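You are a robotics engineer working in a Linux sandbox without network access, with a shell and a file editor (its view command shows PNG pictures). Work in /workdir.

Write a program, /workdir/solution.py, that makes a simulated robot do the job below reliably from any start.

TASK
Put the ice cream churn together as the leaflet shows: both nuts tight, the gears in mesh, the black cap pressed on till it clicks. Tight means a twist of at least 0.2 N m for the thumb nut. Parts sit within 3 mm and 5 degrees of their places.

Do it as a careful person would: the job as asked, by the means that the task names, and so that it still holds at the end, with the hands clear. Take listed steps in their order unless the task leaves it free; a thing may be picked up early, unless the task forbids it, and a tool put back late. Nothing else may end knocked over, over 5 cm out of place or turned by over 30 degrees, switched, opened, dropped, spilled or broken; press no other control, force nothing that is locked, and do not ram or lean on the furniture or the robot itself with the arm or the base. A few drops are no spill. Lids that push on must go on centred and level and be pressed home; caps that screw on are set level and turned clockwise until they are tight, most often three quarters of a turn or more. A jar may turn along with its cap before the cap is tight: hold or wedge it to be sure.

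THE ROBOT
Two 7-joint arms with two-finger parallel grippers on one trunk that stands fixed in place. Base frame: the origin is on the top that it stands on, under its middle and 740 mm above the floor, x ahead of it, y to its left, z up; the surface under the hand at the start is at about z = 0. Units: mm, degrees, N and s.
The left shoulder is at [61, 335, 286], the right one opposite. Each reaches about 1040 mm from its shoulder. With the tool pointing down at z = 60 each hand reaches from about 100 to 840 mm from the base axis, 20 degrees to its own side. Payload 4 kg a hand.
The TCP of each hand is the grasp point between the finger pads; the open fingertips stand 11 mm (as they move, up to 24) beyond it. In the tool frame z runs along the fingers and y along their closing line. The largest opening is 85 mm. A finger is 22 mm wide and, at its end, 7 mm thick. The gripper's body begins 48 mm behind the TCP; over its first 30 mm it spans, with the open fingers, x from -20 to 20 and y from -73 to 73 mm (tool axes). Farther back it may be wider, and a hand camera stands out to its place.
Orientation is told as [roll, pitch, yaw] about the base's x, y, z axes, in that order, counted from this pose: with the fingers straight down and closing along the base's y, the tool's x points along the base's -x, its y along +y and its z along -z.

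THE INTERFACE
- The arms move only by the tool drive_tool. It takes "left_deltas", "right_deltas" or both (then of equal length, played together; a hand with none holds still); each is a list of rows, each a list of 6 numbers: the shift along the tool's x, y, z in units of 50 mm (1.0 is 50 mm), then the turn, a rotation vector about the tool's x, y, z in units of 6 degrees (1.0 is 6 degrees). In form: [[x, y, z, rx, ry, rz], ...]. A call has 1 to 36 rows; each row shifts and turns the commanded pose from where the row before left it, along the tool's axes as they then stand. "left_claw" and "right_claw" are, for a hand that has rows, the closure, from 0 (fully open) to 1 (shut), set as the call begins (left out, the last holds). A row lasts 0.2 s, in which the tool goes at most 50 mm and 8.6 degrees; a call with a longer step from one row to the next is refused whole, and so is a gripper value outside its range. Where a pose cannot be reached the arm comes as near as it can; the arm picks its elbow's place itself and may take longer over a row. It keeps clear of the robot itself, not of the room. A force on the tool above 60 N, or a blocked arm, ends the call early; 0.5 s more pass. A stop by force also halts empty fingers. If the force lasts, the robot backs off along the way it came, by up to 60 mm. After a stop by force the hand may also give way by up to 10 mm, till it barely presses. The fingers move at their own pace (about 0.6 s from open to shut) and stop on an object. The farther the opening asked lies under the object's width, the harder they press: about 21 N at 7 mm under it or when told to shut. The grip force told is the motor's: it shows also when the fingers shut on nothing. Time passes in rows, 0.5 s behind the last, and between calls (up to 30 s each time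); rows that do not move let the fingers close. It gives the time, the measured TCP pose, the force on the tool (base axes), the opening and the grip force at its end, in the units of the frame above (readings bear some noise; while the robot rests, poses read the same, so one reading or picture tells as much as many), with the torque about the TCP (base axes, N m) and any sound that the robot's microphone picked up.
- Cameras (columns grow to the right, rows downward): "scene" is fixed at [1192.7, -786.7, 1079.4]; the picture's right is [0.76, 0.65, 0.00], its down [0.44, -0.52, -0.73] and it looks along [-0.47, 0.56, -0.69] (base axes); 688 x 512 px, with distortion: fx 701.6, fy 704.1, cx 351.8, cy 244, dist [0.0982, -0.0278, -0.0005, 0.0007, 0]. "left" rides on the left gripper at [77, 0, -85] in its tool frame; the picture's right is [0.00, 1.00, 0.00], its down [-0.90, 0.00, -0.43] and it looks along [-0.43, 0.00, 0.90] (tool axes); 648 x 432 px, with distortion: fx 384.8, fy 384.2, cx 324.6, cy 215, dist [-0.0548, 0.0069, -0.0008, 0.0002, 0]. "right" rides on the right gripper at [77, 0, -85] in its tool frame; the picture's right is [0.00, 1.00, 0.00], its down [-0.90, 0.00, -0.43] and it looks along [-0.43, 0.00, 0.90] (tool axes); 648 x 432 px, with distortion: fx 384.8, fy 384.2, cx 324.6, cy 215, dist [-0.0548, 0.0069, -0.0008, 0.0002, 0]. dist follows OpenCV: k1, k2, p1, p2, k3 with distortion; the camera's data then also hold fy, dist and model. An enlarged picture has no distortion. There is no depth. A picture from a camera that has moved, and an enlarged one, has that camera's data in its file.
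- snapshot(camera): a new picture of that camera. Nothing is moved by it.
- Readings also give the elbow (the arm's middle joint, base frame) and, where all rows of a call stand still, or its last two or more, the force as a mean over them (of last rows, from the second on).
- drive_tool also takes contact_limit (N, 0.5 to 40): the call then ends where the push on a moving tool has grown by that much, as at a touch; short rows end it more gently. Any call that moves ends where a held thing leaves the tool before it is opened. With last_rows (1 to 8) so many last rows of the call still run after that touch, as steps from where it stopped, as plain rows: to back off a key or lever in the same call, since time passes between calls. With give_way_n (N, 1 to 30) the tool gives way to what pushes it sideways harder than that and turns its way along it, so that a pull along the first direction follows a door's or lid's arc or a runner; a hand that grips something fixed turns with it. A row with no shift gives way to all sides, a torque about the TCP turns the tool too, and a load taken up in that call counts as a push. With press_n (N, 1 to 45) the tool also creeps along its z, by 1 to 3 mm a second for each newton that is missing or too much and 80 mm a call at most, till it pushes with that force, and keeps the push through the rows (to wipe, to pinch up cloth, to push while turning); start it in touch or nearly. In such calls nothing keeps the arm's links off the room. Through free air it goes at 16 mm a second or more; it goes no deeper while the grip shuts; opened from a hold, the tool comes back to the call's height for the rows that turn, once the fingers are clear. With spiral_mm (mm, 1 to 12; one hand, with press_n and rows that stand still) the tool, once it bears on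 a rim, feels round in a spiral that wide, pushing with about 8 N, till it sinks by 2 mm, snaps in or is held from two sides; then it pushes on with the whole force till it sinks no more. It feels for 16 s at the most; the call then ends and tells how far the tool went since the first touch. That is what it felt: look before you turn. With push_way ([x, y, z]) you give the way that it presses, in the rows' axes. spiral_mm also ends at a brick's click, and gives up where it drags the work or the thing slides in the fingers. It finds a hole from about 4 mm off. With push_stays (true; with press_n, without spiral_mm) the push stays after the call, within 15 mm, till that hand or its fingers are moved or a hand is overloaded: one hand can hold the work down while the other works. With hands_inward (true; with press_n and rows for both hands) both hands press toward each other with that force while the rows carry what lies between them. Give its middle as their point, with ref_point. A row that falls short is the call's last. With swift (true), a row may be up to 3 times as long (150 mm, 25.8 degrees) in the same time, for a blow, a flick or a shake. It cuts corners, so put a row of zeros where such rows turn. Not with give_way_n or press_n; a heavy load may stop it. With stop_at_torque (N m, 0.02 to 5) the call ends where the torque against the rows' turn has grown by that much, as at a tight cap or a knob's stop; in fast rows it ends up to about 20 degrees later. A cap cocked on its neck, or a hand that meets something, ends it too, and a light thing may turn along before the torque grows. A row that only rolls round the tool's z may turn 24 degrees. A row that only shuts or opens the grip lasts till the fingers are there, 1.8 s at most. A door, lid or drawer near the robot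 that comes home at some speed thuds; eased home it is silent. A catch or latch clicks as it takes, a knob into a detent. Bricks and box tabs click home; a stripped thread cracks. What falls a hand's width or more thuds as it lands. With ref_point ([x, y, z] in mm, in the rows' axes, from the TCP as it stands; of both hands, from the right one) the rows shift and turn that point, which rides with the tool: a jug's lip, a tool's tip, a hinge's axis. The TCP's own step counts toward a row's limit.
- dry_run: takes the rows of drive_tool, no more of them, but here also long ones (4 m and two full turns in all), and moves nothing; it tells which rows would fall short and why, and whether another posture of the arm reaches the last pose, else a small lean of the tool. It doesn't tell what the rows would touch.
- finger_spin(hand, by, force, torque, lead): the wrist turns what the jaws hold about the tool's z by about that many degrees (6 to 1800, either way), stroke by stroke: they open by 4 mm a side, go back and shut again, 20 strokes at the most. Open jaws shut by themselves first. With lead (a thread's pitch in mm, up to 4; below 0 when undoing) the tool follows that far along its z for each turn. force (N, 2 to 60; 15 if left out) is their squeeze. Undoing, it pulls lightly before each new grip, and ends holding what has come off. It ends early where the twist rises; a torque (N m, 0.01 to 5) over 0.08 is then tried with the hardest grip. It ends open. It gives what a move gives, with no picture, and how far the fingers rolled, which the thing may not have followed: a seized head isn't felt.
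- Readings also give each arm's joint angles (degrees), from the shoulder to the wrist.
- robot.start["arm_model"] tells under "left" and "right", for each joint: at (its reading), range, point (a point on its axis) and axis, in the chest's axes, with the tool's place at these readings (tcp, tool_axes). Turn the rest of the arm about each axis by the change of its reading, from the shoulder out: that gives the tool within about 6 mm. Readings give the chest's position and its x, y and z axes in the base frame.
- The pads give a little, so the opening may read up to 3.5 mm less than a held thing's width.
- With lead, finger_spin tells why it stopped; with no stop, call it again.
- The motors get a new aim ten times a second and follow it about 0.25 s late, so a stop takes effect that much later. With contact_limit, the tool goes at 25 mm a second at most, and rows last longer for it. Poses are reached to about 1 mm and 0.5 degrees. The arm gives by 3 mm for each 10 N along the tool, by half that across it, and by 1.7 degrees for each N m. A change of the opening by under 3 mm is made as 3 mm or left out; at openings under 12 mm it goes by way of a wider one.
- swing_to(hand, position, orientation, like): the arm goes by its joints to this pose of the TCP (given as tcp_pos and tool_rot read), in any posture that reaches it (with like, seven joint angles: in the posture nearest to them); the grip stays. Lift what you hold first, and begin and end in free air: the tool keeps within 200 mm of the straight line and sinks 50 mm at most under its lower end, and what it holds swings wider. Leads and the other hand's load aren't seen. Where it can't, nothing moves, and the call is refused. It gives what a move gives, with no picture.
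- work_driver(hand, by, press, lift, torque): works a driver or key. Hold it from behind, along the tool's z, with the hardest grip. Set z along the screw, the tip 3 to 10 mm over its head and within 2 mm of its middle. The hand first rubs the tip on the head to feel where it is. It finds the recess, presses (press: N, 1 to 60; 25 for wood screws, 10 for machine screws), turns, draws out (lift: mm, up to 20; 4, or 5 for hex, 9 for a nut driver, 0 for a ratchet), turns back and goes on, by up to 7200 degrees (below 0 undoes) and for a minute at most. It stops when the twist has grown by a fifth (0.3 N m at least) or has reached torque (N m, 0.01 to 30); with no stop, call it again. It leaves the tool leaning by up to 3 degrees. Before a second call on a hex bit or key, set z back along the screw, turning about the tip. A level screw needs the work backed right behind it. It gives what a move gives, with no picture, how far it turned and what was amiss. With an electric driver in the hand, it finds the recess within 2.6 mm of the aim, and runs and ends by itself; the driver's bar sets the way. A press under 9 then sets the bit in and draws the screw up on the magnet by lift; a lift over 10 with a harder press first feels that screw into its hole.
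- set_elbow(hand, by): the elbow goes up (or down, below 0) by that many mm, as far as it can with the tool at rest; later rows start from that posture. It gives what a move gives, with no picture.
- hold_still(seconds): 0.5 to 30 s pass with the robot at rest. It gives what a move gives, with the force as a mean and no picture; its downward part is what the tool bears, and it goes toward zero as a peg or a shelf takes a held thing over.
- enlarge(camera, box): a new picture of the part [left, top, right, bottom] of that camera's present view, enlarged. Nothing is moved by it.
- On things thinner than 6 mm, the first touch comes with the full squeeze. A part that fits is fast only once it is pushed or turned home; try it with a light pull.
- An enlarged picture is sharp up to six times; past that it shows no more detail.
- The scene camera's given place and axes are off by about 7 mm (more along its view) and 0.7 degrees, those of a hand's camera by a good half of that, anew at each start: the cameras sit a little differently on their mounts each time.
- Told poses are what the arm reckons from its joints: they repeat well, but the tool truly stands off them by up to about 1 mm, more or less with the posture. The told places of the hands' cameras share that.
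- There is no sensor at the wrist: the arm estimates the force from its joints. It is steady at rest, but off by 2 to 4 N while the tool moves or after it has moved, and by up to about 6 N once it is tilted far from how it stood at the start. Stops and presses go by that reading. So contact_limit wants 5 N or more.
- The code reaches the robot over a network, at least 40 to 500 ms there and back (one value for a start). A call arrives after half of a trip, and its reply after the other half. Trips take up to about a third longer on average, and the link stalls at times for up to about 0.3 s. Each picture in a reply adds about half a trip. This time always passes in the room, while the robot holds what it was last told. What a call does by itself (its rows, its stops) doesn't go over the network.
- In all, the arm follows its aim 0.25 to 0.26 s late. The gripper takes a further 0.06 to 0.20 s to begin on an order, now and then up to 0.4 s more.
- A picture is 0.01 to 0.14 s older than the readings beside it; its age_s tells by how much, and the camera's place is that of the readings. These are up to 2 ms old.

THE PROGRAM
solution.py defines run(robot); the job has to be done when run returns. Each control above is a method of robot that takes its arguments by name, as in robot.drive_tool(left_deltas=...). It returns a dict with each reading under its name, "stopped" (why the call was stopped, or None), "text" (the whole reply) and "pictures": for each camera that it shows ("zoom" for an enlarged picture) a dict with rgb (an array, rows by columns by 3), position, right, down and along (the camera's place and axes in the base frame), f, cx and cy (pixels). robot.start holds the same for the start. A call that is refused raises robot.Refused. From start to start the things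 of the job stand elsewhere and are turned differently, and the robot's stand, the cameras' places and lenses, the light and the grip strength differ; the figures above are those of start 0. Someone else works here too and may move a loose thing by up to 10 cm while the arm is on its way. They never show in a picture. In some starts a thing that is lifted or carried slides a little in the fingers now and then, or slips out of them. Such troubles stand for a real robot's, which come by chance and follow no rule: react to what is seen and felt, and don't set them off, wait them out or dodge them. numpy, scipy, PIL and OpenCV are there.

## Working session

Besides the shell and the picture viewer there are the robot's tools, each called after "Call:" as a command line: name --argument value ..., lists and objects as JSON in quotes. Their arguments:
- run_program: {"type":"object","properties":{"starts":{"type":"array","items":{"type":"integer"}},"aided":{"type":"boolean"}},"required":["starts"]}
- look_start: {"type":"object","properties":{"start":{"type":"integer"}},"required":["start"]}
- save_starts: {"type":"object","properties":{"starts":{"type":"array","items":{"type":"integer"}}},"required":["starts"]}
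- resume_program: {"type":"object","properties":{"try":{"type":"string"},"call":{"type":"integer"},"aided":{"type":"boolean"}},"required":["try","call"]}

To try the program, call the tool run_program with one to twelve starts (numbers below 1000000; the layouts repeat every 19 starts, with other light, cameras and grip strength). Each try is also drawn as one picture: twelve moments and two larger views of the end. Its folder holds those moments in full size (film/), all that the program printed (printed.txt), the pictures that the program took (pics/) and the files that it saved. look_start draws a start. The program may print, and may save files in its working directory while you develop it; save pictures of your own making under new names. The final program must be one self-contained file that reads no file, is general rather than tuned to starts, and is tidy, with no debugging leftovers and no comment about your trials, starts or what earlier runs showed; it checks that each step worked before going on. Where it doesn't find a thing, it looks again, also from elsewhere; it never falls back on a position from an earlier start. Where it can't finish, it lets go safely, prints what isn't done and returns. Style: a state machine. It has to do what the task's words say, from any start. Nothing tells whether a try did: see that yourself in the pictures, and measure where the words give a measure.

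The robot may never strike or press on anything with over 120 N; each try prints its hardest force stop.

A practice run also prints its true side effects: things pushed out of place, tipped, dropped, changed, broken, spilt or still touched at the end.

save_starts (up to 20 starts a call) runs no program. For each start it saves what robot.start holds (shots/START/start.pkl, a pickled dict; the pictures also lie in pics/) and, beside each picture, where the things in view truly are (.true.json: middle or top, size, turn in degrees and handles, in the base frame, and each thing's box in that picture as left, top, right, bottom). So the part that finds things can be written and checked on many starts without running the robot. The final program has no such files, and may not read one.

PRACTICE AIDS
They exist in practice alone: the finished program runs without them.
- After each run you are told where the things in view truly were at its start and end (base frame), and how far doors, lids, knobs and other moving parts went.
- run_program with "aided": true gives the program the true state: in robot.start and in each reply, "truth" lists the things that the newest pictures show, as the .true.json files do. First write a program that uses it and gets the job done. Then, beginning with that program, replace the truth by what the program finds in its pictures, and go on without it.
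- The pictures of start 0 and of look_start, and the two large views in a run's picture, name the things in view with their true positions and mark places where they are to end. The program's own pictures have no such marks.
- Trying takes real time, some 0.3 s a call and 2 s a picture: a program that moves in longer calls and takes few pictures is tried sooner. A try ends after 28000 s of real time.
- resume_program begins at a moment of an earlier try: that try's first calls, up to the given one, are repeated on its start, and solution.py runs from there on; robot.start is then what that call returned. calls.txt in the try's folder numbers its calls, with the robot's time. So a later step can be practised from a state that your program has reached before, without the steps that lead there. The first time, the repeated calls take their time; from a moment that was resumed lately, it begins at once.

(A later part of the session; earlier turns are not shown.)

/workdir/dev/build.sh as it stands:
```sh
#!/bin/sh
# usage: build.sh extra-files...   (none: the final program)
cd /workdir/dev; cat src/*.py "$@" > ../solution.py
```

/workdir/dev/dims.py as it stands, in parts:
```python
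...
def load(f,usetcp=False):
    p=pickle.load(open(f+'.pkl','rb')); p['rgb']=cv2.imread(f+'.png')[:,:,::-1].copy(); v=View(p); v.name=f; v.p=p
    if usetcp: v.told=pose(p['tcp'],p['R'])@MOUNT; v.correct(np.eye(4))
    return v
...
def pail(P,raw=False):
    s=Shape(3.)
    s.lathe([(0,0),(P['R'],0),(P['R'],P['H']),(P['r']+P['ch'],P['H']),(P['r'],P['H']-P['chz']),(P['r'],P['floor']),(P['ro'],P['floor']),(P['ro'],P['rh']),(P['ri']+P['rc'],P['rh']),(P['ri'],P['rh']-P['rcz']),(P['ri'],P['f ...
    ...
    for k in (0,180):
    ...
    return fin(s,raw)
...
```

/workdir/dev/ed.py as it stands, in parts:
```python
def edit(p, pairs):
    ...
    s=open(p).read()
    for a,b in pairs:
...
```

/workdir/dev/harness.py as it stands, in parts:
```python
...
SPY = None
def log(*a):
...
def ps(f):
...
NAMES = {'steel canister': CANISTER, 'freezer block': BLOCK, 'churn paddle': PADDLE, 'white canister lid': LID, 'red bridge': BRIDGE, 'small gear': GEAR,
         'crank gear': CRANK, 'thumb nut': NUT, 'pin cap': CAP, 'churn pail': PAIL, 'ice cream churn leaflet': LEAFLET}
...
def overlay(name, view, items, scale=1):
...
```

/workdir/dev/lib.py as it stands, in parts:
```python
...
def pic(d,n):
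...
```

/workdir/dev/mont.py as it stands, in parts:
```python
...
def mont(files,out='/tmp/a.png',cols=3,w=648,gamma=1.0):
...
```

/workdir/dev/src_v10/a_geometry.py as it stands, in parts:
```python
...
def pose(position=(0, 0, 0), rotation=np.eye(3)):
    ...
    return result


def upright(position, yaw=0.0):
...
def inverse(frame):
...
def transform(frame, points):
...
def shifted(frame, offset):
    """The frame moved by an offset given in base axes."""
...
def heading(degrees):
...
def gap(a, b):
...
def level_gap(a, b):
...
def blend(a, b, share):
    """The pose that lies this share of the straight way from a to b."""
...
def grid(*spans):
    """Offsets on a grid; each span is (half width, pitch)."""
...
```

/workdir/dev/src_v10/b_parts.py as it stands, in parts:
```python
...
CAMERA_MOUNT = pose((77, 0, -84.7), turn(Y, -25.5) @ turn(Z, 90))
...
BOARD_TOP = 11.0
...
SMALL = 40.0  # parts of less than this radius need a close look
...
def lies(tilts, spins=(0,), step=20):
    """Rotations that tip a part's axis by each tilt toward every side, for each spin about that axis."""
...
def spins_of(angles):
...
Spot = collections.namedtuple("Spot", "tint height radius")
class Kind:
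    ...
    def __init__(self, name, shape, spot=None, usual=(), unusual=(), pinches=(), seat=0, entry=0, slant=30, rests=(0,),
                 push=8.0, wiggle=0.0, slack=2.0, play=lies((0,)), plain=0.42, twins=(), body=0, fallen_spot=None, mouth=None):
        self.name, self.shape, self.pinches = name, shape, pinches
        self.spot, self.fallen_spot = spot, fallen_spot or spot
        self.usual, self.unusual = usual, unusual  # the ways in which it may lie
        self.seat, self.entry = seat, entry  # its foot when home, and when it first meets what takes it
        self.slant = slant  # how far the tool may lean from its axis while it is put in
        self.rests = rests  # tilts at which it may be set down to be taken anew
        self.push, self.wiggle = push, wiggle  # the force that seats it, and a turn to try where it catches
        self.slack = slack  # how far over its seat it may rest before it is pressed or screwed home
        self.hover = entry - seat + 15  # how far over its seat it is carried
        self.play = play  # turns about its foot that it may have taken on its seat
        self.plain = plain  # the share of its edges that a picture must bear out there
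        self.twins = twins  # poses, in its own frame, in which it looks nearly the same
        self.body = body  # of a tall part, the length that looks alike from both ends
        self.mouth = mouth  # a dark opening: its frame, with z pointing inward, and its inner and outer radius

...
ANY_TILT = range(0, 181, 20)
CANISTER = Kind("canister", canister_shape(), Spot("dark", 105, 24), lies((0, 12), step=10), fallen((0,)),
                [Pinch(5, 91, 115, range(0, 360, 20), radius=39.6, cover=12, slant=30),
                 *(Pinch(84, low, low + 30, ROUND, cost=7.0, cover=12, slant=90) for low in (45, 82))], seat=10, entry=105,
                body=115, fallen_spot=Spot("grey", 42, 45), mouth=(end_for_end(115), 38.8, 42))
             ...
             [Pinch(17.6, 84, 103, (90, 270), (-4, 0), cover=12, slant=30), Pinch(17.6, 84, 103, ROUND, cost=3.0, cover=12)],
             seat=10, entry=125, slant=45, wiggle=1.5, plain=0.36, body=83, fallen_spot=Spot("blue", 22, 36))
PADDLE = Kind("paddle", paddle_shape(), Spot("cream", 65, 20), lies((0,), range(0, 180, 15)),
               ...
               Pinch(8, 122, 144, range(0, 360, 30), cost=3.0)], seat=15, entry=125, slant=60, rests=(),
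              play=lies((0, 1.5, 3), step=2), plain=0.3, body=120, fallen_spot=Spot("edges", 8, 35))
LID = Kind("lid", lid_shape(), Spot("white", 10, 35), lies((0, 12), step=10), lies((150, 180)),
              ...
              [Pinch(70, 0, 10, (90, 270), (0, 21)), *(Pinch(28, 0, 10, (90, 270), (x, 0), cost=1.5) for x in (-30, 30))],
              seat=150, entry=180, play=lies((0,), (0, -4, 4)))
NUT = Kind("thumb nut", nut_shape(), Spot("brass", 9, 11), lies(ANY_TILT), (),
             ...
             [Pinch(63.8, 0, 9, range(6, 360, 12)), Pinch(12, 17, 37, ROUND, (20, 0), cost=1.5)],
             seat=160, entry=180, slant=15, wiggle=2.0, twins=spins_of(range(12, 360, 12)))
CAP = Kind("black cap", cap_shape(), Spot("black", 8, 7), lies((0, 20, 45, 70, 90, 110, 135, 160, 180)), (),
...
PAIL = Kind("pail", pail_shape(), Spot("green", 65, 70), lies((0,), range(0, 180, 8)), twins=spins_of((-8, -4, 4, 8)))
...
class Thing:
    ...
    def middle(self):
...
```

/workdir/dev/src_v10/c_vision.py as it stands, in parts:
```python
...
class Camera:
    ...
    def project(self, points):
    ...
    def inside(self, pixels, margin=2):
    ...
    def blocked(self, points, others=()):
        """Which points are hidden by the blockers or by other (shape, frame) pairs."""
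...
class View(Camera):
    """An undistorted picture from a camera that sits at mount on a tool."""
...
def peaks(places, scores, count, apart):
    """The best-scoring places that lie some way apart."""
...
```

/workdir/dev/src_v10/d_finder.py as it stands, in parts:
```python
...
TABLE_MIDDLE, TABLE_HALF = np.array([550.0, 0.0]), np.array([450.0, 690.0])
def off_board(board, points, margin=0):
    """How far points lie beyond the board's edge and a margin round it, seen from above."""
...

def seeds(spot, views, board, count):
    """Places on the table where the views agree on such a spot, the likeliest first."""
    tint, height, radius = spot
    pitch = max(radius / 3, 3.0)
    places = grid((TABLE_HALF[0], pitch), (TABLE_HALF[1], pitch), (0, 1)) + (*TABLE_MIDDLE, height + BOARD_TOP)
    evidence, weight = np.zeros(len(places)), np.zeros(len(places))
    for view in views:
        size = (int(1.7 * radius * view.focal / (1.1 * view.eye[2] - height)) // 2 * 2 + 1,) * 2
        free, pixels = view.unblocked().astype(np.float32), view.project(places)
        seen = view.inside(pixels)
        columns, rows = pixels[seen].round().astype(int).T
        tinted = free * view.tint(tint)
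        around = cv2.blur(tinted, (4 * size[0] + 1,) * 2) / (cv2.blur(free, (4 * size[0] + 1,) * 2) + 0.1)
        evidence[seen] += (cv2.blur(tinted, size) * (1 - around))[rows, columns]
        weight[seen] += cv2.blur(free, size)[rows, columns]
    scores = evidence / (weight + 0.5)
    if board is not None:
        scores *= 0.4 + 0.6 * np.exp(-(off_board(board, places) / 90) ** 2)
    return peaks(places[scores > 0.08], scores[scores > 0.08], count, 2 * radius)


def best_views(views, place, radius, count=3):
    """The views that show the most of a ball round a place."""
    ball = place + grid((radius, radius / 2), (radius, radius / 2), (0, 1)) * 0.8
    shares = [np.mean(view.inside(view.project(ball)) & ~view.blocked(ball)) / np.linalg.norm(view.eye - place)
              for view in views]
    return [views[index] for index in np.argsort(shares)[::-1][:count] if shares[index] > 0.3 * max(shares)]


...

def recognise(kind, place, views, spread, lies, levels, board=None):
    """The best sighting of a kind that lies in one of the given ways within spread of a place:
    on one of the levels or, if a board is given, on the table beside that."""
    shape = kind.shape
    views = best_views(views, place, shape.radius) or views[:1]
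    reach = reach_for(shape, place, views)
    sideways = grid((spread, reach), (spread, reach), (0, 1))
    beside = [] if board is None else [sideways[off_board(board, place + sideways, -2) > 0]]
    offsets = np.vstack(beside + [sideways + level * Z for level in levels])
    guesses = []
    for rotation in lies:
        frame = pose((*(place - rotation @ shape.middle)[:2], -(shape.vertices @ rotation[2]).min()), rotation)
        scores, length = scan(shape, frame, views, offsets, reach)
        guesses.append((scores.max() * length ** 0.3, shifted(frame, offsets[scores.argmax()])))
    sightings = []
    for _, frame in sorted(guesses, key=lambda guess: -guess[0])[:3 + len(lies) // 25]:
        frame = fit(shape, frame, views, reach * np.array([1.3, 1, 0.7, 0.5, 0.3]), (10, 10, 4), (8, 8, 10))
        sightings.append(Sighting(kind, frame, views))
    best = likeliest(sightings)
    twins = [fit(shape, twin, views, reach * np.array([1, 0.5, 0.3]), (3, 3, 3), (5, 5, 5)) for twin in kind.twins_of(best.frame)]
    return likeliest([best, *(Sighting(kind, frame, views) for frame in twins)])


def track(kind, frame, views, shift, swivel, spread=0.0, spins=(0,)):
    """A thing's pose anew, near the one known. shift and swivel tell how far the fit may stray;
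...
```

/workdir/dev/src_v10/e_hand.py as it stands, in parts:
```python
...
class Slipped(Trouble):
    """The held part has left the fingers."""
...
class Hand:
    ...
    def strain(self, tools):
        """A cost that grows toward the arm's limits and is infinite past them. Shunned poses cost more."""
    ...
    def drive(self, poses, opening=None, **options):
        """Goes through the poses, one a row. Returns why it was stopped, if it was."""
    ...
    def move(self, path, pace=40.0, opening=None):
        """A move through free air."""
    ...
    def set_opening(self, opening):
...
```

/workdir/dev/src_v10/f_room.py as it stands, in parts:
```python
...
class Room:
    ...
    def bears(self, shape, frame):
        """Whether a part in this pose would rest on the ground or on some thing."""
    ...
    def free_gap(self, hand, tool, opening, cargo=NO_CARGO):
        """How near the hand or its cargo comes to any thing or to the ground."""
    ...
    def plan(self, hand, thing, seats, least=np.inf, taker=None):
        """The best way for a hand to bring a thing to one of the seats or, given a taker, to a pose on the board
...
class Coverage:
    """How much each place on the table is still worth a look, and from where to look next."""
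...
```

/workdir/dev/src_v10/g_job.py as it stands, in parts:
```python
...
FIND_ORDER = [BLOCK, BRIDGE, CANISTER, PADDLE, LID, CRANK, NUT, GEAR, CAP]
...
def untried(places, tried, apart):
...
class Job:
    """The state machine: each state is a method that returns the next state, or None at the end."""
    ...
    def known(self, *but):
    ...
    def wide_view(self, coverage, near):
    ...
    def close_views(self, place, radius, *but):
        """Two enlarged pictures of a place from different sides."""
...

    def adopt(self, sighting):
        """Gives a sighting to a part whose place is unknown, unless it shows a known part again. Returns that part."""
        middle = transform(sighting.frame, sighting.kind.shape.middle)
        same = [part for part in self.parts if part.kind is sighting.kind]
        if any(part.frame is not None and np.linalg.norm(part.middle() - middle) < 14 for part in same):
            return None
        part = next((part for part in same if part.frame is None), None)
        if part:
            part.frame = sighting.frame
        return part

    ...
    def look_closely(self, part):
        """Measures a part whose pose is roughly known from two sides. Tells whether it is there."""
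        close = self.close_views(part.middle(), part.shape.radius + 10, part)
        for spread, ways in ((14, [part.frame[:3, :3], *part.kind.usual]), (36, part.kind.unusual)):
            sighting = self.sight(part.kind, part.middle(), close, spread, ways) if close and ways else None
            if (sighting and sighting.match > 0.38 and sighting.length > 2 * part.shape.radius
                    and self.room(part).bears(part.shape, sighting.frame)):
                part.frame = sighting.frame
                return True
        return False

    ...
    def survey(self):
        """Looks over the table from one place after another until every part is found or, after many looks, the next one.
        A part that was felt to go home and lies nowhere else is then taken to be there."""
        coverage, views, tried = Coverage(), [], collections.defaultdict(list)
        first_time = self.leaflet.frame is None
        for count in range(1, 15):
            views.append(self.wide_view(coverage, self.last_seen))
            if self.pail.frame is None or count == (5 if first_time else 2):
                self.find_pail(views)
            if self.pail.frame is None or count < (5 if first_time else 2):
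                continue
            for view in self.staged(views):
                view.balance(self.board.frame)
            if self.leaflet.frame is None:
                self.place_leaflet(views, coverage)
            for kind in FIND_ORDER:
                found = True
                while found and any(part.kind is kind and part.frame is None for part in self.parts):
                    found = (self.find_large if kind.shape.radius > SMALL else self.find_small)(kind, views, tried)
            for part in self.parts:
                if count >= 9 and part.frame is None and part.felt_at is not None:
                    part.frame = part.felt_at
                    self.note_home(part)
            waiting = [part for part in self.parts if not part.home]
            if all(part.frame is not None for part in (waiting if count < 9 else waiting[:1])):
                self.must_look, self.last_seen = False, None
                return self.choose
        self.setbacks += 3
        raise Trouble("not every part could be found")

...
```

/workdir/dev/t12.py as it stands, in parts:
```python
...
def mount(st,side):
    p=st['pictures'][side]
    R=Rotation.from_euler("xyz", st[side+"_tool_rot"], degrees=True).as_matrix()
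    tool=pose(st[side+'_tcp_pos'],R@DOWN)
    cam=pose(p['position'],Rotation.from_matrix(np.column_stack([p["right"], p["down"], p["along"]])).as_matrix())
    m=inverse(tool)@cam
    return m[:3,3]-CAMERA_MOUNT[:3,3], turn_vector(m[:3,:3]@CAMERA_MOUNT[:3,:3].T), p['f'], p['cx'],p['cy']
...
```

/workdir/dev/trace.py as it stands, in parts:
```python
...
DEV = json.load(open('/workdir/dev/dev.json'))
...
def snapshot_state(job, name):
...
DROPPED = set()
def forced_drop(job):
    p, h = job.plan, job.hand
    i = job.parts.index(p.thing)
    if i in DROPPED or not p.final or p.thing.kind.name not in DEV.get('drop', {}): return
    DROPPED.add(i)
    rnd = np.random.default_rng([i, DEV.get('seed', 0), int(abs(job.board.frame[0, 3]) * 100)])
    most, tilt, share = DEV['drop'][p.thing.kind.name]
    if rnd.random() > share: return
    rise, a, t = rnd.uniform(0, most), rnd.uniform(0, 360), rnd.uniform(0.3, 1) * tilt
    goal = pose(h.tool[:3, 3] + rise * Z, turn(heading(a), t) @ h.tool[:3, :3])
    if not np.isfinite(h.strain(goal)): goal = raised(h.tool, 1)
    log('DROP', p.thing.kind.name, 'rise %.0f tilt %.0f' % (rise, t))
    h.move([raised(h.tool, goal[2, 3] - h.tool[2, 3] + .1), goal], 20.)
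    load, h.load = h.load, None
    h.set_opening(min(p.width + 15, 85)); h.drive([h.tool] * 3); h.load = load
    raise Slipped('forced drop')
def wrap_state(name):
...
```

```bash
cd /workdir/dev; cat src/a_geometry.py; nproc; free -g | head -2
```

```text
"""Assembles the ice cream churn as its leaflet shows. Units: mm, degrees, N."""
import collections
import contextlib
import functools
import itertools
import math

import cv2
import numpy as np
from scipy.spatial import cKDTree
from scipy.spatial.transform import Rotation

# ---------------------------------------------------------------- geometry

X, Y, Z = np.eye(3)


def unit(v):
    v = np.asarray(v, float)
    return v / max(np.linalg.norm(v), 1e-12)


def turn(axis, degrees):
    return cv2.Rodrigues(unit(axis) * np.radians(degrees))[0]


def turn_vector(rotation):
    """The rotation vector of a rotation matrix, in degrees."""
    return Rotation.from_matrix(rotation).as_rotvec(degrees=True)


def angle_between(a, b):
    return float(np.degrees(np.arccos(np.clip(unit(a) @ unit(b), -1, 1))))


def turn_onto(a, b):
    """The smallest rotation that takes direction a to direction b."""
    axis = np.cross(a, b)
    if np.linalg.norm(axis) < 1e-9:
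        axis = np.cross(a, X if abs(unit(a)[0]) < 0.9 else Y)
    return turn(axis, angle_between(a, b))


def pose(position=(0, 0, 0), rotation=np.eye(3)):
    result = np.eye(4)
    result[:3, :3] = rotation
    result[:3, 3] = position
    return result


def upright(position, yaw=0.0):
    return pose(position, turn(Z, yaw))


def inverse(frame):
    return pose(-frame[:3, :3].T @ frame[:3, 3], frame[:3, :3].T)


def transform(frame, points):
    return np.asarray(points, float) @ frame[:3, :3].T + frame[:3, 3]


def shifted(frame, offset):
    """The frame moved by an offset given in base axes."""
    return pose(frame[:3, 3] + offset, frame[:3, :3])


def spun(frame, degrees):
    """The frame turned about its own z axis."""
    return frame @ upright((0, 0, 0), degrees)


def yaw_of(frame):
    return float(np.degrees(np.arctan2(frame[1, 0], frame[0, 0])))


def tilt_of(frame):
    return angle_between(frame[:3, 2], Z)


def wrap(degrees, period=360.0):
    return (degrees + period / 2) % period - period / 2


def heading(degrees):
    return np.array([np.cos(np.radians(degrees)), np.sin(np.radians(degrees)), 0.0])


def gap(a, b):
    return float(np.linalg.norm(a[:3, 3] - b[:3, 3]))


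def level_gap(a, b):
    return float(np.linalg.norm(a[:2, 3] - b[:2, 3]))


def twist_between(a, b):
    return float(np.linalg.norm(turn_vector(a[:3, :3].T @ b[:3, :3])))


def blend(a, b, share):
    """The pose that lies this share of the straight way from a to b."""
    vector = turn_vector(a[:3, :3].T @ b[:3, :3]) * share
    return pose(a[:3, 3] + (b[:3, 3] - a[:3, 3]) * share, a[:3, :3] @ turn(vector, np.linalg.norm(vector)))


def circle(radius, count, phase=0.0, centre=(0, 0)):
    angles = np.radians(phase) + np.arange(count) * 2 * np.pi / count
    return np.column_stack([np.cos(angles), np.sin(angles)]) * radius + centre


def thinned(points, pitch):
    return points[np.unique(np.floor(points / pitch), axis=0, return_index=True)[1]]


def grid(*spans):
    """Offsets on a grid; each span is (half width, pitch)."""
    return np.array(list(itertools.product(*(np.arange(-int(half / pitch), int(half / pitch) + 1) * pitch
                                             for half, pitch in spans))), float)


class Shape:
    """A rigid thing as a mesh. It gives the edges that a camera sees and a cloud of surface points."""

    def __init__(self, spacing):
        self.spacing = spacing
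        self.vertices, self.faces, self.lines = [], [], []

    def solid(self, vertices, faces, crease=25.0, drawn=True):
        """Adds faces that run anticlockwise seen from outside. Edges bent more than crease show as lines."""
        vertices = np.asarray(vertices, float)
        first = len(self.vertices)
        self.vertices += list(vertices)
        open_sides = {}
        for face in faces:
            corners = vertices[face]
            normal = unit(np.cross(corners - corners[0], np.roll(corners, -1, 0) - corners[0]).sum(0))
            self.faces += [(first + face[0], first + a, first + b) for a, b in zip(face[1:], face[2:])]
            for a, b in zip(face, face[1:] + face[:1]):
                other = open_sides.pop((b, a), None)
                if other is None:
                    open_sides[a, b] = normal
                elif drawn and other @ normal < 0.99999:
                    self.lines.append((first + a, first + b, normal, other, angle_between(normal, other) > crease))
        return self

    def lathe(self, profile, count=48, centre=(0, 0), **options):
        """A body of revolution; the (radius, z) profile runs outward along the bottom, then up."""
        vertices, rings = [], []
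        for radius, z in profile:
            points = circle(radius, count if radius else 1, 0, centre)
            rings.append([len(vertices) + i % len(points) for i in range(count)])
            vertices += [(x, y, z) for x, y in points]
        faces = [list(dict.fromkeys([low[i - 1], low[i], high[i], high[i - 1]]))
                 for low, high in zip(rings, rings[1:]) for i in range(count)]
        return self.solid(vertices, faces, **options)

    def prism(self, outline, bottom, top, strip=False, frame=np.eye(4), **options):
        """An upright prism. Its ends are fans round the middle, or strips for a bent outline."""
        count = len(outline)
        middle = np.mean(outline, 0)
        vertices = [(x, y, z) for z in (bottom, top) for x, y in [*outline, middle]]
        up = count + 1
        faces = [[i, (i + 1) % count, up + (i + 1) % count, up + i] for i in range(count)]
        if strip:
            ends = [[i, i + 1, count - 2 - i, count - 1 - i] for i in range(count // 2 - 1)]
        else:
            ends = [[i, (i + 1) % count, count] for i in range(count)]
        faces += [end[::-1] for end in ends] + [[up + i for i in end] for end in ends]
        return self.solid(transform(frame, vertices), faces, **options)

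    def box(self, low, high, **options):
        outline = [(low[0], low[1]), (high[0], low[1]), (high[0], high[1]), (low[0], high[1])]
        return self.prism(outline, low[2], high[2], **options)

    def mark(self, points, normal, closed=True):
        """A line on a face, such as the rim of a hole."""
        first, count = len(self.vertices), len(points)
        self.vertices += list(np.asarray(points, float))
        normal = unit(normal)
        self.lines += [(first + i, first + (i + 1) % count, normal, normal, True) for i in range(count - 1 + closed)]
        return self

    def hole(self, outline, z, facing=1):
        return self.mark([(x, y, z) for x, y in outline], Z * facing)

    def done(self):
        self.vertices = np.array(self.vertices)
        self.triangles = self.vertices[np.array(self.faces)]
        following = np.roll(self.triangles, -1, 1)
        self.moments, self.spans = np.cross(self.triangles, following), self.triangles - following
        self.areas = np.linalg.norm(self.moments.sum(1), axis=1) / 2
        self.normals = self.moments.sum(1) / (2 * self.areas[:, None] + 1e-12)
        self.levels = (self.normals * self.triangles[:, 0]).sum(1)
        ends = np.array([line[:2] for line in self.lines])
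        lengths = np.linalg.norm(self.vertices[ends[:, 1]] - self.vertices[ends[:, 0]], axis=1)
        counts = np.maximum(1, np.round(lengths / self.spacing)).astype(int)
        index = np.repeat(np.arange(len(ends)), counts)
        self.ends = ends[index]
        self.shares = np.concatenate([(np.arange(n) + 0.5) / n for n in counts])[:, None]
        start, end = self.vertices[self.ends[:, 0]], self.vertices[self.ends[:, 1]]
        self.points = start + (end - start) * self.shares
        self.steps = (end - start) / counts[index, None]
        self.sides = np.array([line[2:4] for line in self.lines])[index].transpose(1, 0, 2).copy()
        self.side_levels = (self.sides * self.points).sum(2)
        self.creased = np.array([line[4] for line in self.lines])[index]
        self.middle = (self.vertices.min(0) + self.vertices.max(0)) / 2
        self.radius = float(np.linalg.norm(self.vertices - self.middle, axis=1).max())
        self.cloud = np.vstack([self.points[self.creased], self._surface_points(2 * self.spacing)])
        self.sparse = thinned(self.cloud, max(self.radius / 8, 3.0))
        return self

    def _surface_points(self, pitch):
        random = np.random.default_rng(0)
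        index = random.choice(len(self.areas), int(4 * self.areas.sum() / pitch ** 2), p=self.areas / self.areas.sum())
        weights = random.dirichlet(np.ones(3), len(index))
        return thinned(np.vstack([self.vertices, np.einsum("nk,nkj->nj", weights, self.triangles[index])]), pitch)

    def contour(self, eye):
        """Indices of the edge points that face an eye given in the shape's own frame."""
        one, other = self.sides @ eye > self.side_levels
        return np.flatnonzero(np.where(self.creased, one | other, one != other))

    def hides(self, eye, rays, lengths, aim, cone):
        """Which rays from an eye meet the shape within their lengths. They all lie within cone (radians)
        of the aim; everything is given in the shape's own frame."""
        depths = self.levels - self.normals @ eye
        faces = np.flatnonzero(depths < 0)
        skew = np.array([(0, eye[2], -eye[1]), (-eye[2], 0, eye[0]), (eye[1], -eye[0], 0)])
        walls = self.moments[faces] + (self.spans[faces].reshape(-1, 3) @ skew).reshape(-1, 3, 3)
        beside = walls @ aim > cone * np.sqrt(np.einsum("ijk,ijk->ij", walls, walls))
        near = ~(beside[:, 0] | beside[:, 1] | beside[:, 2])
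        faces, walls, rays = faces[near], walls[near].astype(np.float32), rays.T.astype(np.float32)
        reached = self.normals[faces].astype(np.float32) @ (rays * lengths.astype(np.float32))
        covered = reached < (depths[faces, None] - 0.03).astype(np.float32)
        for side in range(3):
            covered &= walls[:, side] @ rays <= 0
        return covered.any(0)
2
               total        used        free      shared  buff/cache   available
Mem:               3           0           3           0           0           3
```

```bash
cd /workdir/dev; cp -r src src_v10_backup 2>/dev/null; python3 - <<'E'
import pickle,glob
for d in sorted(glob.glob('/workdir/runs/022_start*')):
    C=pickle.load(open(d+'/ckpt.pkl','rb'))
    T={int(l.split()[0]):l.split()[1] for l in open(d+'/calls.txt') if l.split()[0].isdigit()}
    print(d[-12:], [(n,c['plan']['thing']) for n,c in C.items() if c['state']=='align'])
E
head -3 ../runs/022_start222/calls.txt; grep -n "STATE align" ../runs/022_start222/log.txt | head -3; cat ed.py; cat dev.json; cat lv.py
```

```text
022_start207 [(75, 0), (96, 1), (120, 2), (141, 4), (171, 3), (192, 5), (208, 5), (230, 6), (256, 7), (280, 9), (307, 8), (334, 10), (355, 11), (378, 12)]
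022_start215 [(58, 0), (79, 1), (99, 2), (119, 3), (139, 4), (160, 5), (182, 6), (207, 7), (232, 8), (277, 9), (304, 10), (325, 11), (348, 12)]
022_start222 [(53, 0), (74, 1), (94, 2), (114, 3), (138, 4), (158, 5), (187, 6), (213, 7), (237, 8), (264, 9), (291, 10), (331, 11), (356, 12)]
022_start223 [(65, 0), (86, 2), (106, 1), (130, 3), (150, 4), (174, 5), (195, 6), (221, 7), (245, 9), (290, 8), (317, 10), (338, 11), (362, 12)]
022_start224 [(84, 0), (105, 3), (129, 1), (141, 1), (184, 2), (204, 4), (228, 5), (250, 6), (276, 7), (300, 8), (347, 9), (411, 10), (434, 11), (457, 12)]
022_start225 [(60, 0), (81, 3), (102, 4), (123, 1), (143, 2), (164, 5), (186, 6), (211, 7), (236, 8), (299, 9), (327, 10), (348, 11), (373, 12)]
022_start226 [(61, 0), (84, 1), (109, 2), (130, 4), (154, 3), (175, 5), (197, 6), (223, 7), (247, 8), (309, 9), (336, 10), (357, 11), (380, 12)]
022_start227 [(59, 0), (82, 3), (108, 4), (128, 1), (148, 2), (168, 3), (195, 5), (217, 6), (242, 7), (268, 8), (295, 9), (323, 10), (344, 11), (367, 12)]
022_start228 [(60, 0), (83, 1), (103, 2), (142, 4), (162, 3), (183, 5), (205, 6), (232, 7), (256, 9), (283, 8), (310, 10), (348, 11), (371, 12)]
022_start229 [(70, 0), (92, 1), (113, 2), (133, 3), (158, 4), (183, 5), (209, 6), (235, 7), (277, 9), (323, 8), (350, 10), (371, 11), (394, 12)]
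022_start230 [(61, 0), (82, 1), (102, 2), (123, 3), (135, 3), (164, 4), (184, 3), (209, 5), (231, 6), (258, 7), (299, 8), (326, 9), (398, 10), (419, 11), (442, 12)]
022_start231 [(61, 0), (82, 4), (102, 3), (122, 1), (142, 2), (164, 5), (205, 6), (230, 7), (255, 8), (316, 9), (343, 10), (365, 11), (391, 12)]
1 1.2 s drive_tool
2 2.6 s drive_tool
3 10.8 s drive_tool
68:[53 193s r556 c85] STATE align canister
97:[74 247s r670 c98] STATE align freezer block
125:[94 303s r775 c114] STATE align freezer block
def edit(p, pairs):
    p='/workdir/dev/src/'+p if '/' not in p and p[1]=='_' else p
    s=open(p).read()
    for a,b in pairs:
        assert s.count(a)==1,(p,a,s.count(a))
        s=s.replace(a,b)
    open(p,'w').write(s)
{"max_setbacks":9,"max_time":3000,"go_on":false}
import sys,re
d=sys.argv[1]; a=int(sys.argv[2]) if len(sys.argv)>2 else 0; b=int(sys.argv[3]) if len(sys.argv)>3 else 10**9
mode=sys.argv[4] if len(sys.argv)>4 else ''
import glob
lastn=lastk=None
kindof=lambda t:t.split()[1].split('_')[-1]
d=glob.glob('/workdir/runs/'+d.replace(':','_start'))[0]
for l in open(d+'/log.txt'):
    m=re.match(r'\[(\d+) (\d+)s r(\d+) c(\d+)\]\s*(.*)',l)
    if not m:
        if a<=n<=b and not re.match(r'(left_|right_|chest|fingers|strokes|stopped)',l): print(l.rstrip()[:200])
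        continue
    n=int(m[1]); t=m[5]
    if not a<=n<=b: continue
    if t.startswith('time_s'): continue
    if t.startswith('TRACK') and n==lastn and kindof(t)==lastk: continue
    lastn,lastk=n,(kindof(t) if t.startswith('TRACK') else '')
    t=re.sub(r'stopped in row .{0,20}: the force on the tool changed.*?(tool got|measured one)','TOUCH',t)
    t=re.sub(r'^(TRACK|HELD) (\d+)_\d+_(track|held)_',r'\1 \2 ',t)
    call=re.match(r'(drive_tool|set_elbow|finger_spin|hold_still|swing_to)',t)
    special=call and re.search(r'stopped|heard|contact|press|finger_spin|reach',t)
    if 'a' not in mode and ((call and not special) or t.startswith('RECOG') and 'r' not in mode): continue
    if t.startswith('STATE') and not t.startswith(('STATE approach','STATE survey')) and 'a' not in mode: continue
    t=re.sub(r"'(left|right)_deltas': ",'n',t); t=re.sub(r"'(left|right)_claw': ",'claw ',t); t=t.replace('drive_tool ','').replace("'",'').replace('; the commanded pose is now the measured one','').replace('freezer block','block').replace('freezerblock','block')
    t=re.sub(r' j \[.*?\]','',t) if 'j' not in mode else t
    t=re.sub(r'push_way: \[.*?\]','',t); t=re.sub(r'\s+',' ',t).replace(', ',' ').replace('[ ','[').replace(' ]',']')
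    print(f'{n} {m[2]}s'+(f' r{m[3]} c{m[4]}' if 't' in mode else ''),t[:int(330)])
```

```bash
cd /workdir/dev; cat > churn.py <<'E'


# ---- DEV: drops over the churn
import glob
def pick_resume(robot):
    t = robot.start['time_s']
    for d in sorted(glob.glob('/workdir/runs/022_start*')):
        T = {int(l.split()[0]): float(l.split()[1]) for l in open(d + '/calls.txt') if l.split()[0].isdigit()}
        C = pickle.load(open(d + '/ckpt.pkl', 'rb'))
        for n, c in C.items():
            if c['state'] == 'align' and abs(T[n] - t) < 0.11:
                side = ('left', 'right')[c['hand']]
                if np.linalg.norm(np.array(robot.start[side + '_tcp_pos']) - c['hands'][c['hand']]['tool'][:3, 3]) < 3:
                    return d, n
def churn_drop(job):
    p, h = job.plan, job.hand
    count = len(glob.glob('/workdir/runs/*'))
    rnd = np.random.default_rng([DEV.get('seed', count), SPY.n])
    room, cargo = job.room(), h.cargo()
    for _ in range(200):
        place = job.pail.frame[:3, 3] + heading(rnd.uniform(0, 360)) * rnd.uniform(0, 1) ** .5 * DEV.get('wide', 65)
        offset = (place - transform(h.tool @ h.hold, p.thing.shape.middle)) * (1, 1, 0) + Z * rnd.uniform(5, 30)
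        tool = shifted(h.tool, offset)
        if 14 < np.linalg.norm(offset[:2]) and np.isfinite(h.strain(tool)) and all(room.free_gap(h, blend(h.tool, tool, s), h.width, cargo) > 6 for s in (.3, .6, 1)): break
    log('DROP', p.thing.kind.name, offset)
    h.move([tool], 20.)
    load, h.load = h.load, None
    h.set_opening(min(p.width + 15, 85)); h.drive([h.tool] * 3); h.load = load
    raise Slipped('forced drop')
_align = Job.align
def align(self):
    if not DROPPED:
        DROPPED.add(self.plan.thing); churn_drop(self)
    return _align(self)
Job.align = align
_survey = Job.survey
def survey(self):
    if DEV.get('collect') and DROPPED:
        part = next(iter(DROPPED))
        coverage, views, calls = Coverage(), [], []
        for _ in range(4):
            views.append(self.wide_view(coverage, self.last_seen))
            true = [t for t in SPY.truth or () if NAMES.get(t['name']) is part.kind and all(np.linalg.norm(np.array(t['centre']) - o.middle()) > 9 for o in self.known())]
            calls += true
        close = []
        if calls:
            place = np.array(calls[-1]['centre'])
            print('TRUE', part.kind.name, np.round(transform(inverse(self.pail.frame), place)), calls[-1]['tilt'])
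            if level_gap(pose(place), self.pail.frame) < 110:
                close = self.close_views(place + np.random.default_rng(1).normal(0, part.shape.radius / 6, 3), part.shape.radius * 1.3 + 10)
        pack = lambda v: dict(rgb=v.rgb, f=v.focal, cx=v.centre[0], cy=v.centre[1], tool=v.tool, mount=inverse(v.tool) @ v.frame, opening=0 if v in views else 85)
        pickle.dump(dict(state=snapshot_state(self, 'survey'), part=self.parts.index(part), true=calls[-1] if calls else None, wide=[pack(v) for v in views], close=[pack(v) for v in close]), open('sample.pkl', 'wb'))
        return None
    return _survey(self)
Job.survey = survey
_choose = Job.choose
def choose(self):
    if DROPPED and next(iter(DROPPED)).home: print('HOME'); return None
    return _choose(self)
Job.choose = choose
_run = run
def run(robot):
    if robot.start['time_s'] > 5: DEV['resume'], DEV['call'] = pick_resume(robot)
    _run(robot)
E
echo '{"max_setbacks":9,"max_time":3000,"go_on":false,"collect":true}' > dev.json; ./build.sh harness.py trace.py churn.py; cp dev.json ../dev.json
```

```text
(no output)
```

Call:
resume_program --try "022_start222" --call 94 --aided true

```text
start 222: the program ran to its end; ended at 335 s after 14 calls; force stops 0; side effects: none; picture: runs/026_start222/film.png
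truly, at the start (base frame, mm): steel canister middle [245.0, -241.0, 69.0], turned -106.0 degrees; freezer block middle [492.0, -178.0, 64.0], turned -118.0 degrees; freezer block middle [433.0, -211.0, 64.0], turned 45.0 degrees; freezer block middle [374.0, -47.0, 64.0], turned -137.0 degrees; freezer block middle [341.0, -104.0, 64.0], turned -135.0 degrees; churn paddle middle [675.0, 258.0, 94.0], turned 45.0 degrees; white canister lid middle [374.0, -334.0, 25.0], turned 113.0 degrees; red bridge middle [672.0, 135.0, 36.0], turned -45.0 degrees; small gear middle [817.0, 89.0, 22.0], turned 78.0 degrees; crank gear middle [901.0, 162.0, 31.0], turned 106.0 degrees; thumb nut middle [704.0, 393.0, 10.0], turned -61.0 degrees; thumb nut middle [760.0, 315.0, 19.0], turned 132.0 degrees; pin cap middle [665.0, 293.0, 20.0], turned 132.0 degrees; ice cream churn leaflet middle [396.0, 293.0, 133.0], turned 49.0 degrees; churn pail middle [527.0, 32.0, 95.0], turned 45.0 degrees; ice cream churn board middle [548.0, 11.0, 17.0], turned 45.0 degrees
truly, at the end (base frame, mm): steel canister middle [527.0, 32.0, 79.0], turned -67.0 degrees; freezer block middle [492.0, -178.0, 64.0], turned -118.0 degrees; freezer block middle [433.0, -211.0, 64.0], turned 45.0 degrees; freezer block middle [471.0, 33.0, 74.0], turned -179.0 degrees; freezer block middle [200.0, -58.0, 19.0], turned -129.0 degrees; churn paddle middle [675.0, 258.0, 94.0], turned 45.0 degrees; white canister lid middle [374.0, -334.0, 25.0], turned 113.0 degrees; red bridge middle [672.0, 135.0, 36.0], turned -45.0 degrees; small gear middle [817.0, 89.0, 22.0], turned 78.0 degrees; crank gear middle [901.0, 162.0, 31.0], turned 106.0 degrees; thumb nut middle [704.0, 393.0, 10.0], turned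 -61.0 degrees; thumb nut middle [760.0, 315.0, 19.0], turned 132.0 degrees; pin cap middle [665.0, 293.0, 20.0], turned 132.0 degrees; churn pail middle [527.0, 32.0, 95.0], turned 45.0 degrees; ice cream churn board middle [548.0, 11.0, 17.0], turned 45.0 degrees; ice cream churn leaflet middle [396.0, 293.0, 133.0], turned 49.0 degrees
align: forced drop
TRUE freezer block [-294.  167.    7.] 90
Not done: freezer block, freezer block, freezer block, paddle, lid, bridge, thumb nut, thumb nut, small gear, crank gear, black cap
```

```bash
cd /workdir/runs; for d in 022_start*; do echo $d $(tail -1 $d/log.txt) $(stat -c %y $d/log.txt | cut -c12-19); done; cat 026_start222/log.txt | cut -c1-120; ls -la --time-style=full-iso 026_start222 | cut -c30-
```

```text
022_start207 [392 1279s r2683 c215] END 22:43:07
022_start215 [362 1274s r2663 c214] END 22:42:52
022_start222 [370 1323s r2862 c221] END 22:47:06
022_start223 [376 1178s r2786 c217] END 22:44:12
022_start224 [471 1650s r3148 c318] END 22:51:46
022_start225 [387 1261s r2732 c229] END 22:43:59
022_start226 [394 1190s r2681 c217] END 22:42:21
022_start227 [381 1200s r2711 c214] END 22:42:56
022_start228 [386 1251s r2645 c230] END 22:43:27
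022_start229 [408 1241s r2692 c236] END 22:44:14
022_start230 [456 1391s r2908 c295] END 22:47:00
022_start231 [405 1278s r2874 c245] END 22:45:40
[94 303s r0 c2] RESUMED align
[94 303s r0 c2] DROP freezer block [-42.28  52.21  13.69]
[95 306s r5 c2]     drive_tool {'left_deltas': 7} [483.7, 25.7, 276.9] [0.3, 0.2, -90.0] [-0.2, 2.1, -1.3] 17.8 j [79.4,
[96 307s r9 c2]     drive_tool {'left_deltas': 1, 'left_claw': 0.62} [483.8, 25.6, 277.0] [0.3, 0.2, -90.0] [-0.3, 1.8, 
[97 309s r13 c2]     drive_tool {'left_deltas': 3} [483.8, 25.6, 276.8] [0.3, 0.2, -90.0] [-0.3, 1.8, 0.4] 33.2 j [79.4,
[97 309s r13 c3] STATE recover freezer block
[98 310s r15 c3]     drive_tool {'left_deltas': 2} [483.9, 25.7, 278.0] [0.3, 0.2, -90.0] [-0.2, 1.8, 0.0] 33.2 j [79.6,
[98 310s r15 c3] STATE choose freezer block
[98 310s r15 c3] TRUTH [('freezer block', [492.0, -178.0, 64.0], -118.0, 0), ('freezer block', [433.0, -211.0, 64.0], 45
[99 313s r18 c3]     drive_tool {'left_deltas': 6} [539.8, 61.1, 378.4] [-0.1, 0.1, -90.0] [-0.1, 0.5, 0.2] 33.2 j [101.
[100 314s r20 c3]     drive_tool {'left_deltas': 1, 'left_claw': 1.0} [539.7, 61.0, 378.3] [-0.1, 0.1, -90.0] [-0.1, 0.6
[102 324s r38 c4]     drive_tool {'left_deltas': 36} [423.6, -95.7, 379.0] [0.0, 0.0, 7.7] [1.2, 1.6, -0.1] 0.0 j [103.2
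[103 325s r41 c4]     drive_tool {'left_deltas': 3} [420.8, -99.7, 378.4] [0.1, 0.0, 0.3] [2.8, 0.9, 1.3] 0.0 j [103.5, 
[105 329s r49 c4]     drive_tool {'left_deltas': 8} [540.3, 61.1, 379.8] [-0.1, 0.1, -0.2] [0.8, 1.3, -0.6] 0.0 j [102.0
[107 334s r59 c4]     drive_tool {'left_deltas': 16} [540.3, 60.9, 380.0] [0.2, -0.4, 90.5] [-0.1, 0.7, -0.2] 0.0 j [101
[108 334s r61 c4] END

 4096 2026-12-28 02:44:39.786976565 +0000 .
 4096 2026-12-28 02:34:41.482983156 +0000 ..
 2239 1970-01-01 00:00:00.000000000 +0000 calls.txt
11679 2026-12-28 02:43:26.596723229 +0000 ckpt.pkl
 4096 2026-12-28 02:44:39.770976565 +0000 film
66351 1970-01-01 00:00:00.000000000 +0000 film.png
 1780 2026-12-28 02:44:13.020783216 +0000 log.txt
 4096 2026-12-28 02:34:45.646983110 +0000 ov
 4096 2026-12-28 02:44:12.918030569 +0000 pics
  193 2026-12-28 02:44:13.020783216 +0000 printed.txt
73073 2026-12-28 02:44:13.020783216 +0000 sample.pkl
33166 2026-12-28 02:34:41.492490121 +0000 solution.py
```

```bash
cd /workdir/dev; python3 - <<'E'
from ed import edit
edit('d_finder.py',[
('''def seeds(spot, views, board, count):
    """Places on the table where the views agree on such a spot, the likeliest first."""
    tint, height, radius = spot
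    pitch = max(radius / 3, 3.0)
    places = grid((TABLE_HALF[0], pitch), (TABLE_HALF[1], pitch), (0, 1)) + (*TABLE_MIDDLE, height + BOARD_TOP)
    evidence''','''def spot_scores(spot, views, places):
    """How well the views agree on such a spot at each of the places."""
    tint, height, radius = spot
    evidence'''),
('''    scores = evidence / (weight + 0.5)
    if board is not None:
        scores *= 0.4 + 0.6 * np.exp(-(off_board(board, places) / 90) ** 2)
    return peaks(places[scores > 0.08], scores[scores > 0.08], count, 2 * radius)
''','''    return evidence / (weight + 0.5)


def seeds(spot, views, board, count):
    """Places on the table where the views show such a spot, the likeliest first."""
    pitch = max(spot.radius / 3, 3.0)
    places = grid((TABLE_HALF[0], pitch), (TABLE_HALF[1], pitch), (0, 1)) + (*TABLE_MIDDLE, spot.height + BOARD_TOP)
    scores = spot_scores(spot, views, places)
    if board is not None:
        scores *= 0.4 + 0.6 * np.exp(-(off_board(board, places) / 90) ** 2)
    return peaks(places[scores > 0.08], scores[scores > 0.08], count, 2 * spot.radius)


def seeds_aloft(spot, views, middle, count):
    """Places at any height round the churn's middle where the views show such a spot, the likeliest first."""
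    places = middle + ball(115, max(spot.radius / 5, 3.0))
    scores = spot_scores(spot._replace(height=middle[2]), views, places)
    return peaks(places[scores > 0.12], scores[scores > 0.12], count, 2 * spot.radius)
'''),
('''    ball = place + grid((radius, radius / 2), (radius, radius / 2), (0, 1)) * 0.8
    shares = [np.mean(view.inside(view.project(ball)) & ~view.blocked(ball)) / np.linalg.norm(view.eye - place)
''','''    patch = place + grid((radius, radius / 2), (radius, radius / 2), (0, 1)) * 0.8
    shares = [np.mean(view.inside(view.project(patch)) & ~view.blocked(patch)) / np.linalg.norm(view.eye - place)
'''),
('show the most of a ball round a place','show the most of a level patch round a place'),
('''def recognise(kind, place, views, spread, lies, levels, board=None):
    """The best sighting of a kind that lies in one of the given ways within spread of a place:
    on one of the levels or, if a board is given, on the table beside that."""''',
'''def recognise(kind, place, views, spread, lies, levels=None, board=None):
    """The best sighting of a kind that lies in one of the given ways within spread of a place: at any height,
    or on one of the levels or, if a board is given, on the table beside that."""'''),
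('''    offsets = np.vstack(beside + [sideways + level * Z for level in levels])
''','''    offsets = ball(spread, reach) if levels is None else np.vstack(beside + [sideways + level * Z for level in levels])
'''),
('''        frame = pose((*(place - rotation @ shape.middle)[:2], -(shape.vertices @ rotation[2]).min()), rotation)
''','''        frame = pose(place - rotation @ shape.middle, rotation)
        if levels is not None:
            frame[2, 3] = -(shape.vertices @ rotation[2]).min()
'''),
])
edit('a_geometry.py',[('''class Shape:''','''def ball(radius, pitch):
    """Offsets on a grid that lie within a radius."""
    offsets = grid(*[(radius, pitch)] * 3)
    return offsets[np.linalg.norm(offsets, axis=1) <= radius]


class Shape:''')])
edit('b_parts.py',[
('twins=(), body=0, fallen_spot=None, mouth=None):','twins=(), body=0, fallen_spot=None, mouth=None,\n                 spins=(0,)):'),
('''        self.seat, self.entry =''','''        self.spins = spins  # turns about its axis after which it looks different
        self.seat, self.entry ='''),
('body=83, fallen_spot=Spot("blue", 22, 36))','body=83, fallen_spot=Spot("blue", 22, 36),\n             spins=range(0, 360, 24))'),
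('body=120, fallen_spot=Spot("edges", 8, 35))','body=120, fallen_spot=Spot("edges", 8, 35),\n              spins=range(0, 180, 30))'),
('play=lies((0,), (0, -4, 4)))','play=lies((0,), (0, -4, 4)), spins=range(0, 360, 15))'),
('twins=spins_of(range(12, 360, 12)))','twins=spins_of(range(12, 360, 12)), spins=range(0, 360, 30))'),
])
edit('g_job.py',[
('''    def adopt(self, sighting):''','''    def find_aloft(self, kind, views, tried):
        """Looks closely at a place not tried yet where a part may have come to rest on the churn or in it.
        Tells whether it found a missing part."""
        middle, radius = transform(self.pail.frame, (0, 0, 120)), kind.shape.radius
        alike = [(part.shape, part.frame) for part in self.parts if part.frame is not None and part.kind.spot == kind.spot]
        for view in views:
            view.blockers = [view.fingers, *alike]
        places = [middle] if kind is CANISTER else seeds_aloft(kind.spot, views, middle, 3)
        for place in untried(places, tried[kind], 15)[:1]:
            tried[kind].append(place)
            spread = 0.5 * radius + 6
            close = self.close_views(place, radius + spread / 2)
            if close:
                sighting = recognise(kind, place, close, spread, lies(ANY_TILT, kind.spins))
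                return self.is_sound(sighting, self.room()) and self.adopt(sighting) is not None
        return False

    @staticmethod
    def is_sound(sighting, room):
        """Whether enough of a part is borne out by the pictures, and it would rest on something."""
        shape = sighting.kind.shape
        return sighting.match > 0.38 and sighting.length > 2 * shape.radius and room.bears(shape, sighting.frame)

    def adopt(self, sighting):'''),
('''            if (sighting and sighting.match > 0.38 and sighting.length > 2 * part.shape.radius
                    and self.room(part).bears(part.shape, sighting.frame)):
''','''            if sighting and self.is_sound(sighting, self.room(part)):
'''),
('''                    found = (self.find_large if kind.shape.radius > SMALL else self.find_small)(kind, views, tried)
            for part in self.parts:
                if count >= 9 and part.frame is None and part.felt_at is not None:
''','''                    found = (self.find_large if kind.shape.radius > SMALL else self.find_small)(kind, views, tried)
                    if not found and not first_time and count > 2:
                        found = self.find_aloft(kind, views, tried)
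            for part in self.parts:
                if part.felt_at is not None and not part.home and (count >= 9 if part.frame is None else gap(part.frame, part.felt_at) < 3):
'''),
('''A part that was felt to go home and lies nowhere else is then taken to be there.''','''A part that was felt to go home is taken to be there if it is seen there or, after many looks, nowhere.'''),
])
E
cat > t30.py <<'E'
from lib import *
import time
d='/workdir/runs/025_start323'
def V(n,mount,opening):
    p=pic(d,n); return View(p,pose(p['position'],Rotation.from_matrix(np.column_stack([p['right'],p['down'],p['along']])).as_matrix())@inverse(CAMERA_MOUNT),mount,opening)
views=[V(n,CAMERA_MOUNT,85) for n in (66,68)]
pail=track(PAIL,upright((500,45,11),90),views,(5,5,5),(.1,.1,2),10,(0,-5,5)); print(ps(pail.frame),pail.match)
for v in views: v.blockers=[v.fingers,(PAIL.shape,pail.frame)]
t=time.time(); r=CANISTER.shape.radius
s=recognise(CANISTER,transform(pail.frame,(0,0,120)),views,0.5*r+6,lies(ANY_TILT,CANISTER.spins)); print(time.time()-t,ps(s.frame),transform(s.frame,s.kind.shape.middle),s.match,s.length)
mont([overlay(None,v,[(CANISTER.shape,s.frame)]) for v in views],cols=2)
print([(k.name,round(k.shape.radius),len(lies(ANY_TILT,k.spins))) for k in FIND_ORDER])
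E
python3 t30.py
```

```text
(499.0 46.5 10.0 yaw 89.9 tilt 0.2) 0.3102242541570991
5.7126100063323975 (468.9 46.9 76.9 yaw -2.8 tilt 46.6) [510.    39.65 116.44] 0.7036427298171696 969.454410718871
[('freezer block', 72, 1590), ('bridge', 109, 2544), ('canister', 71, 106), ('paddle', 82, 636), ('lid', 44, 106), ('crank gear', 38, 1272), ('thumb nut', 15, 106), ('small gear', 18, 106), ('black cap', 11, 106)]
```

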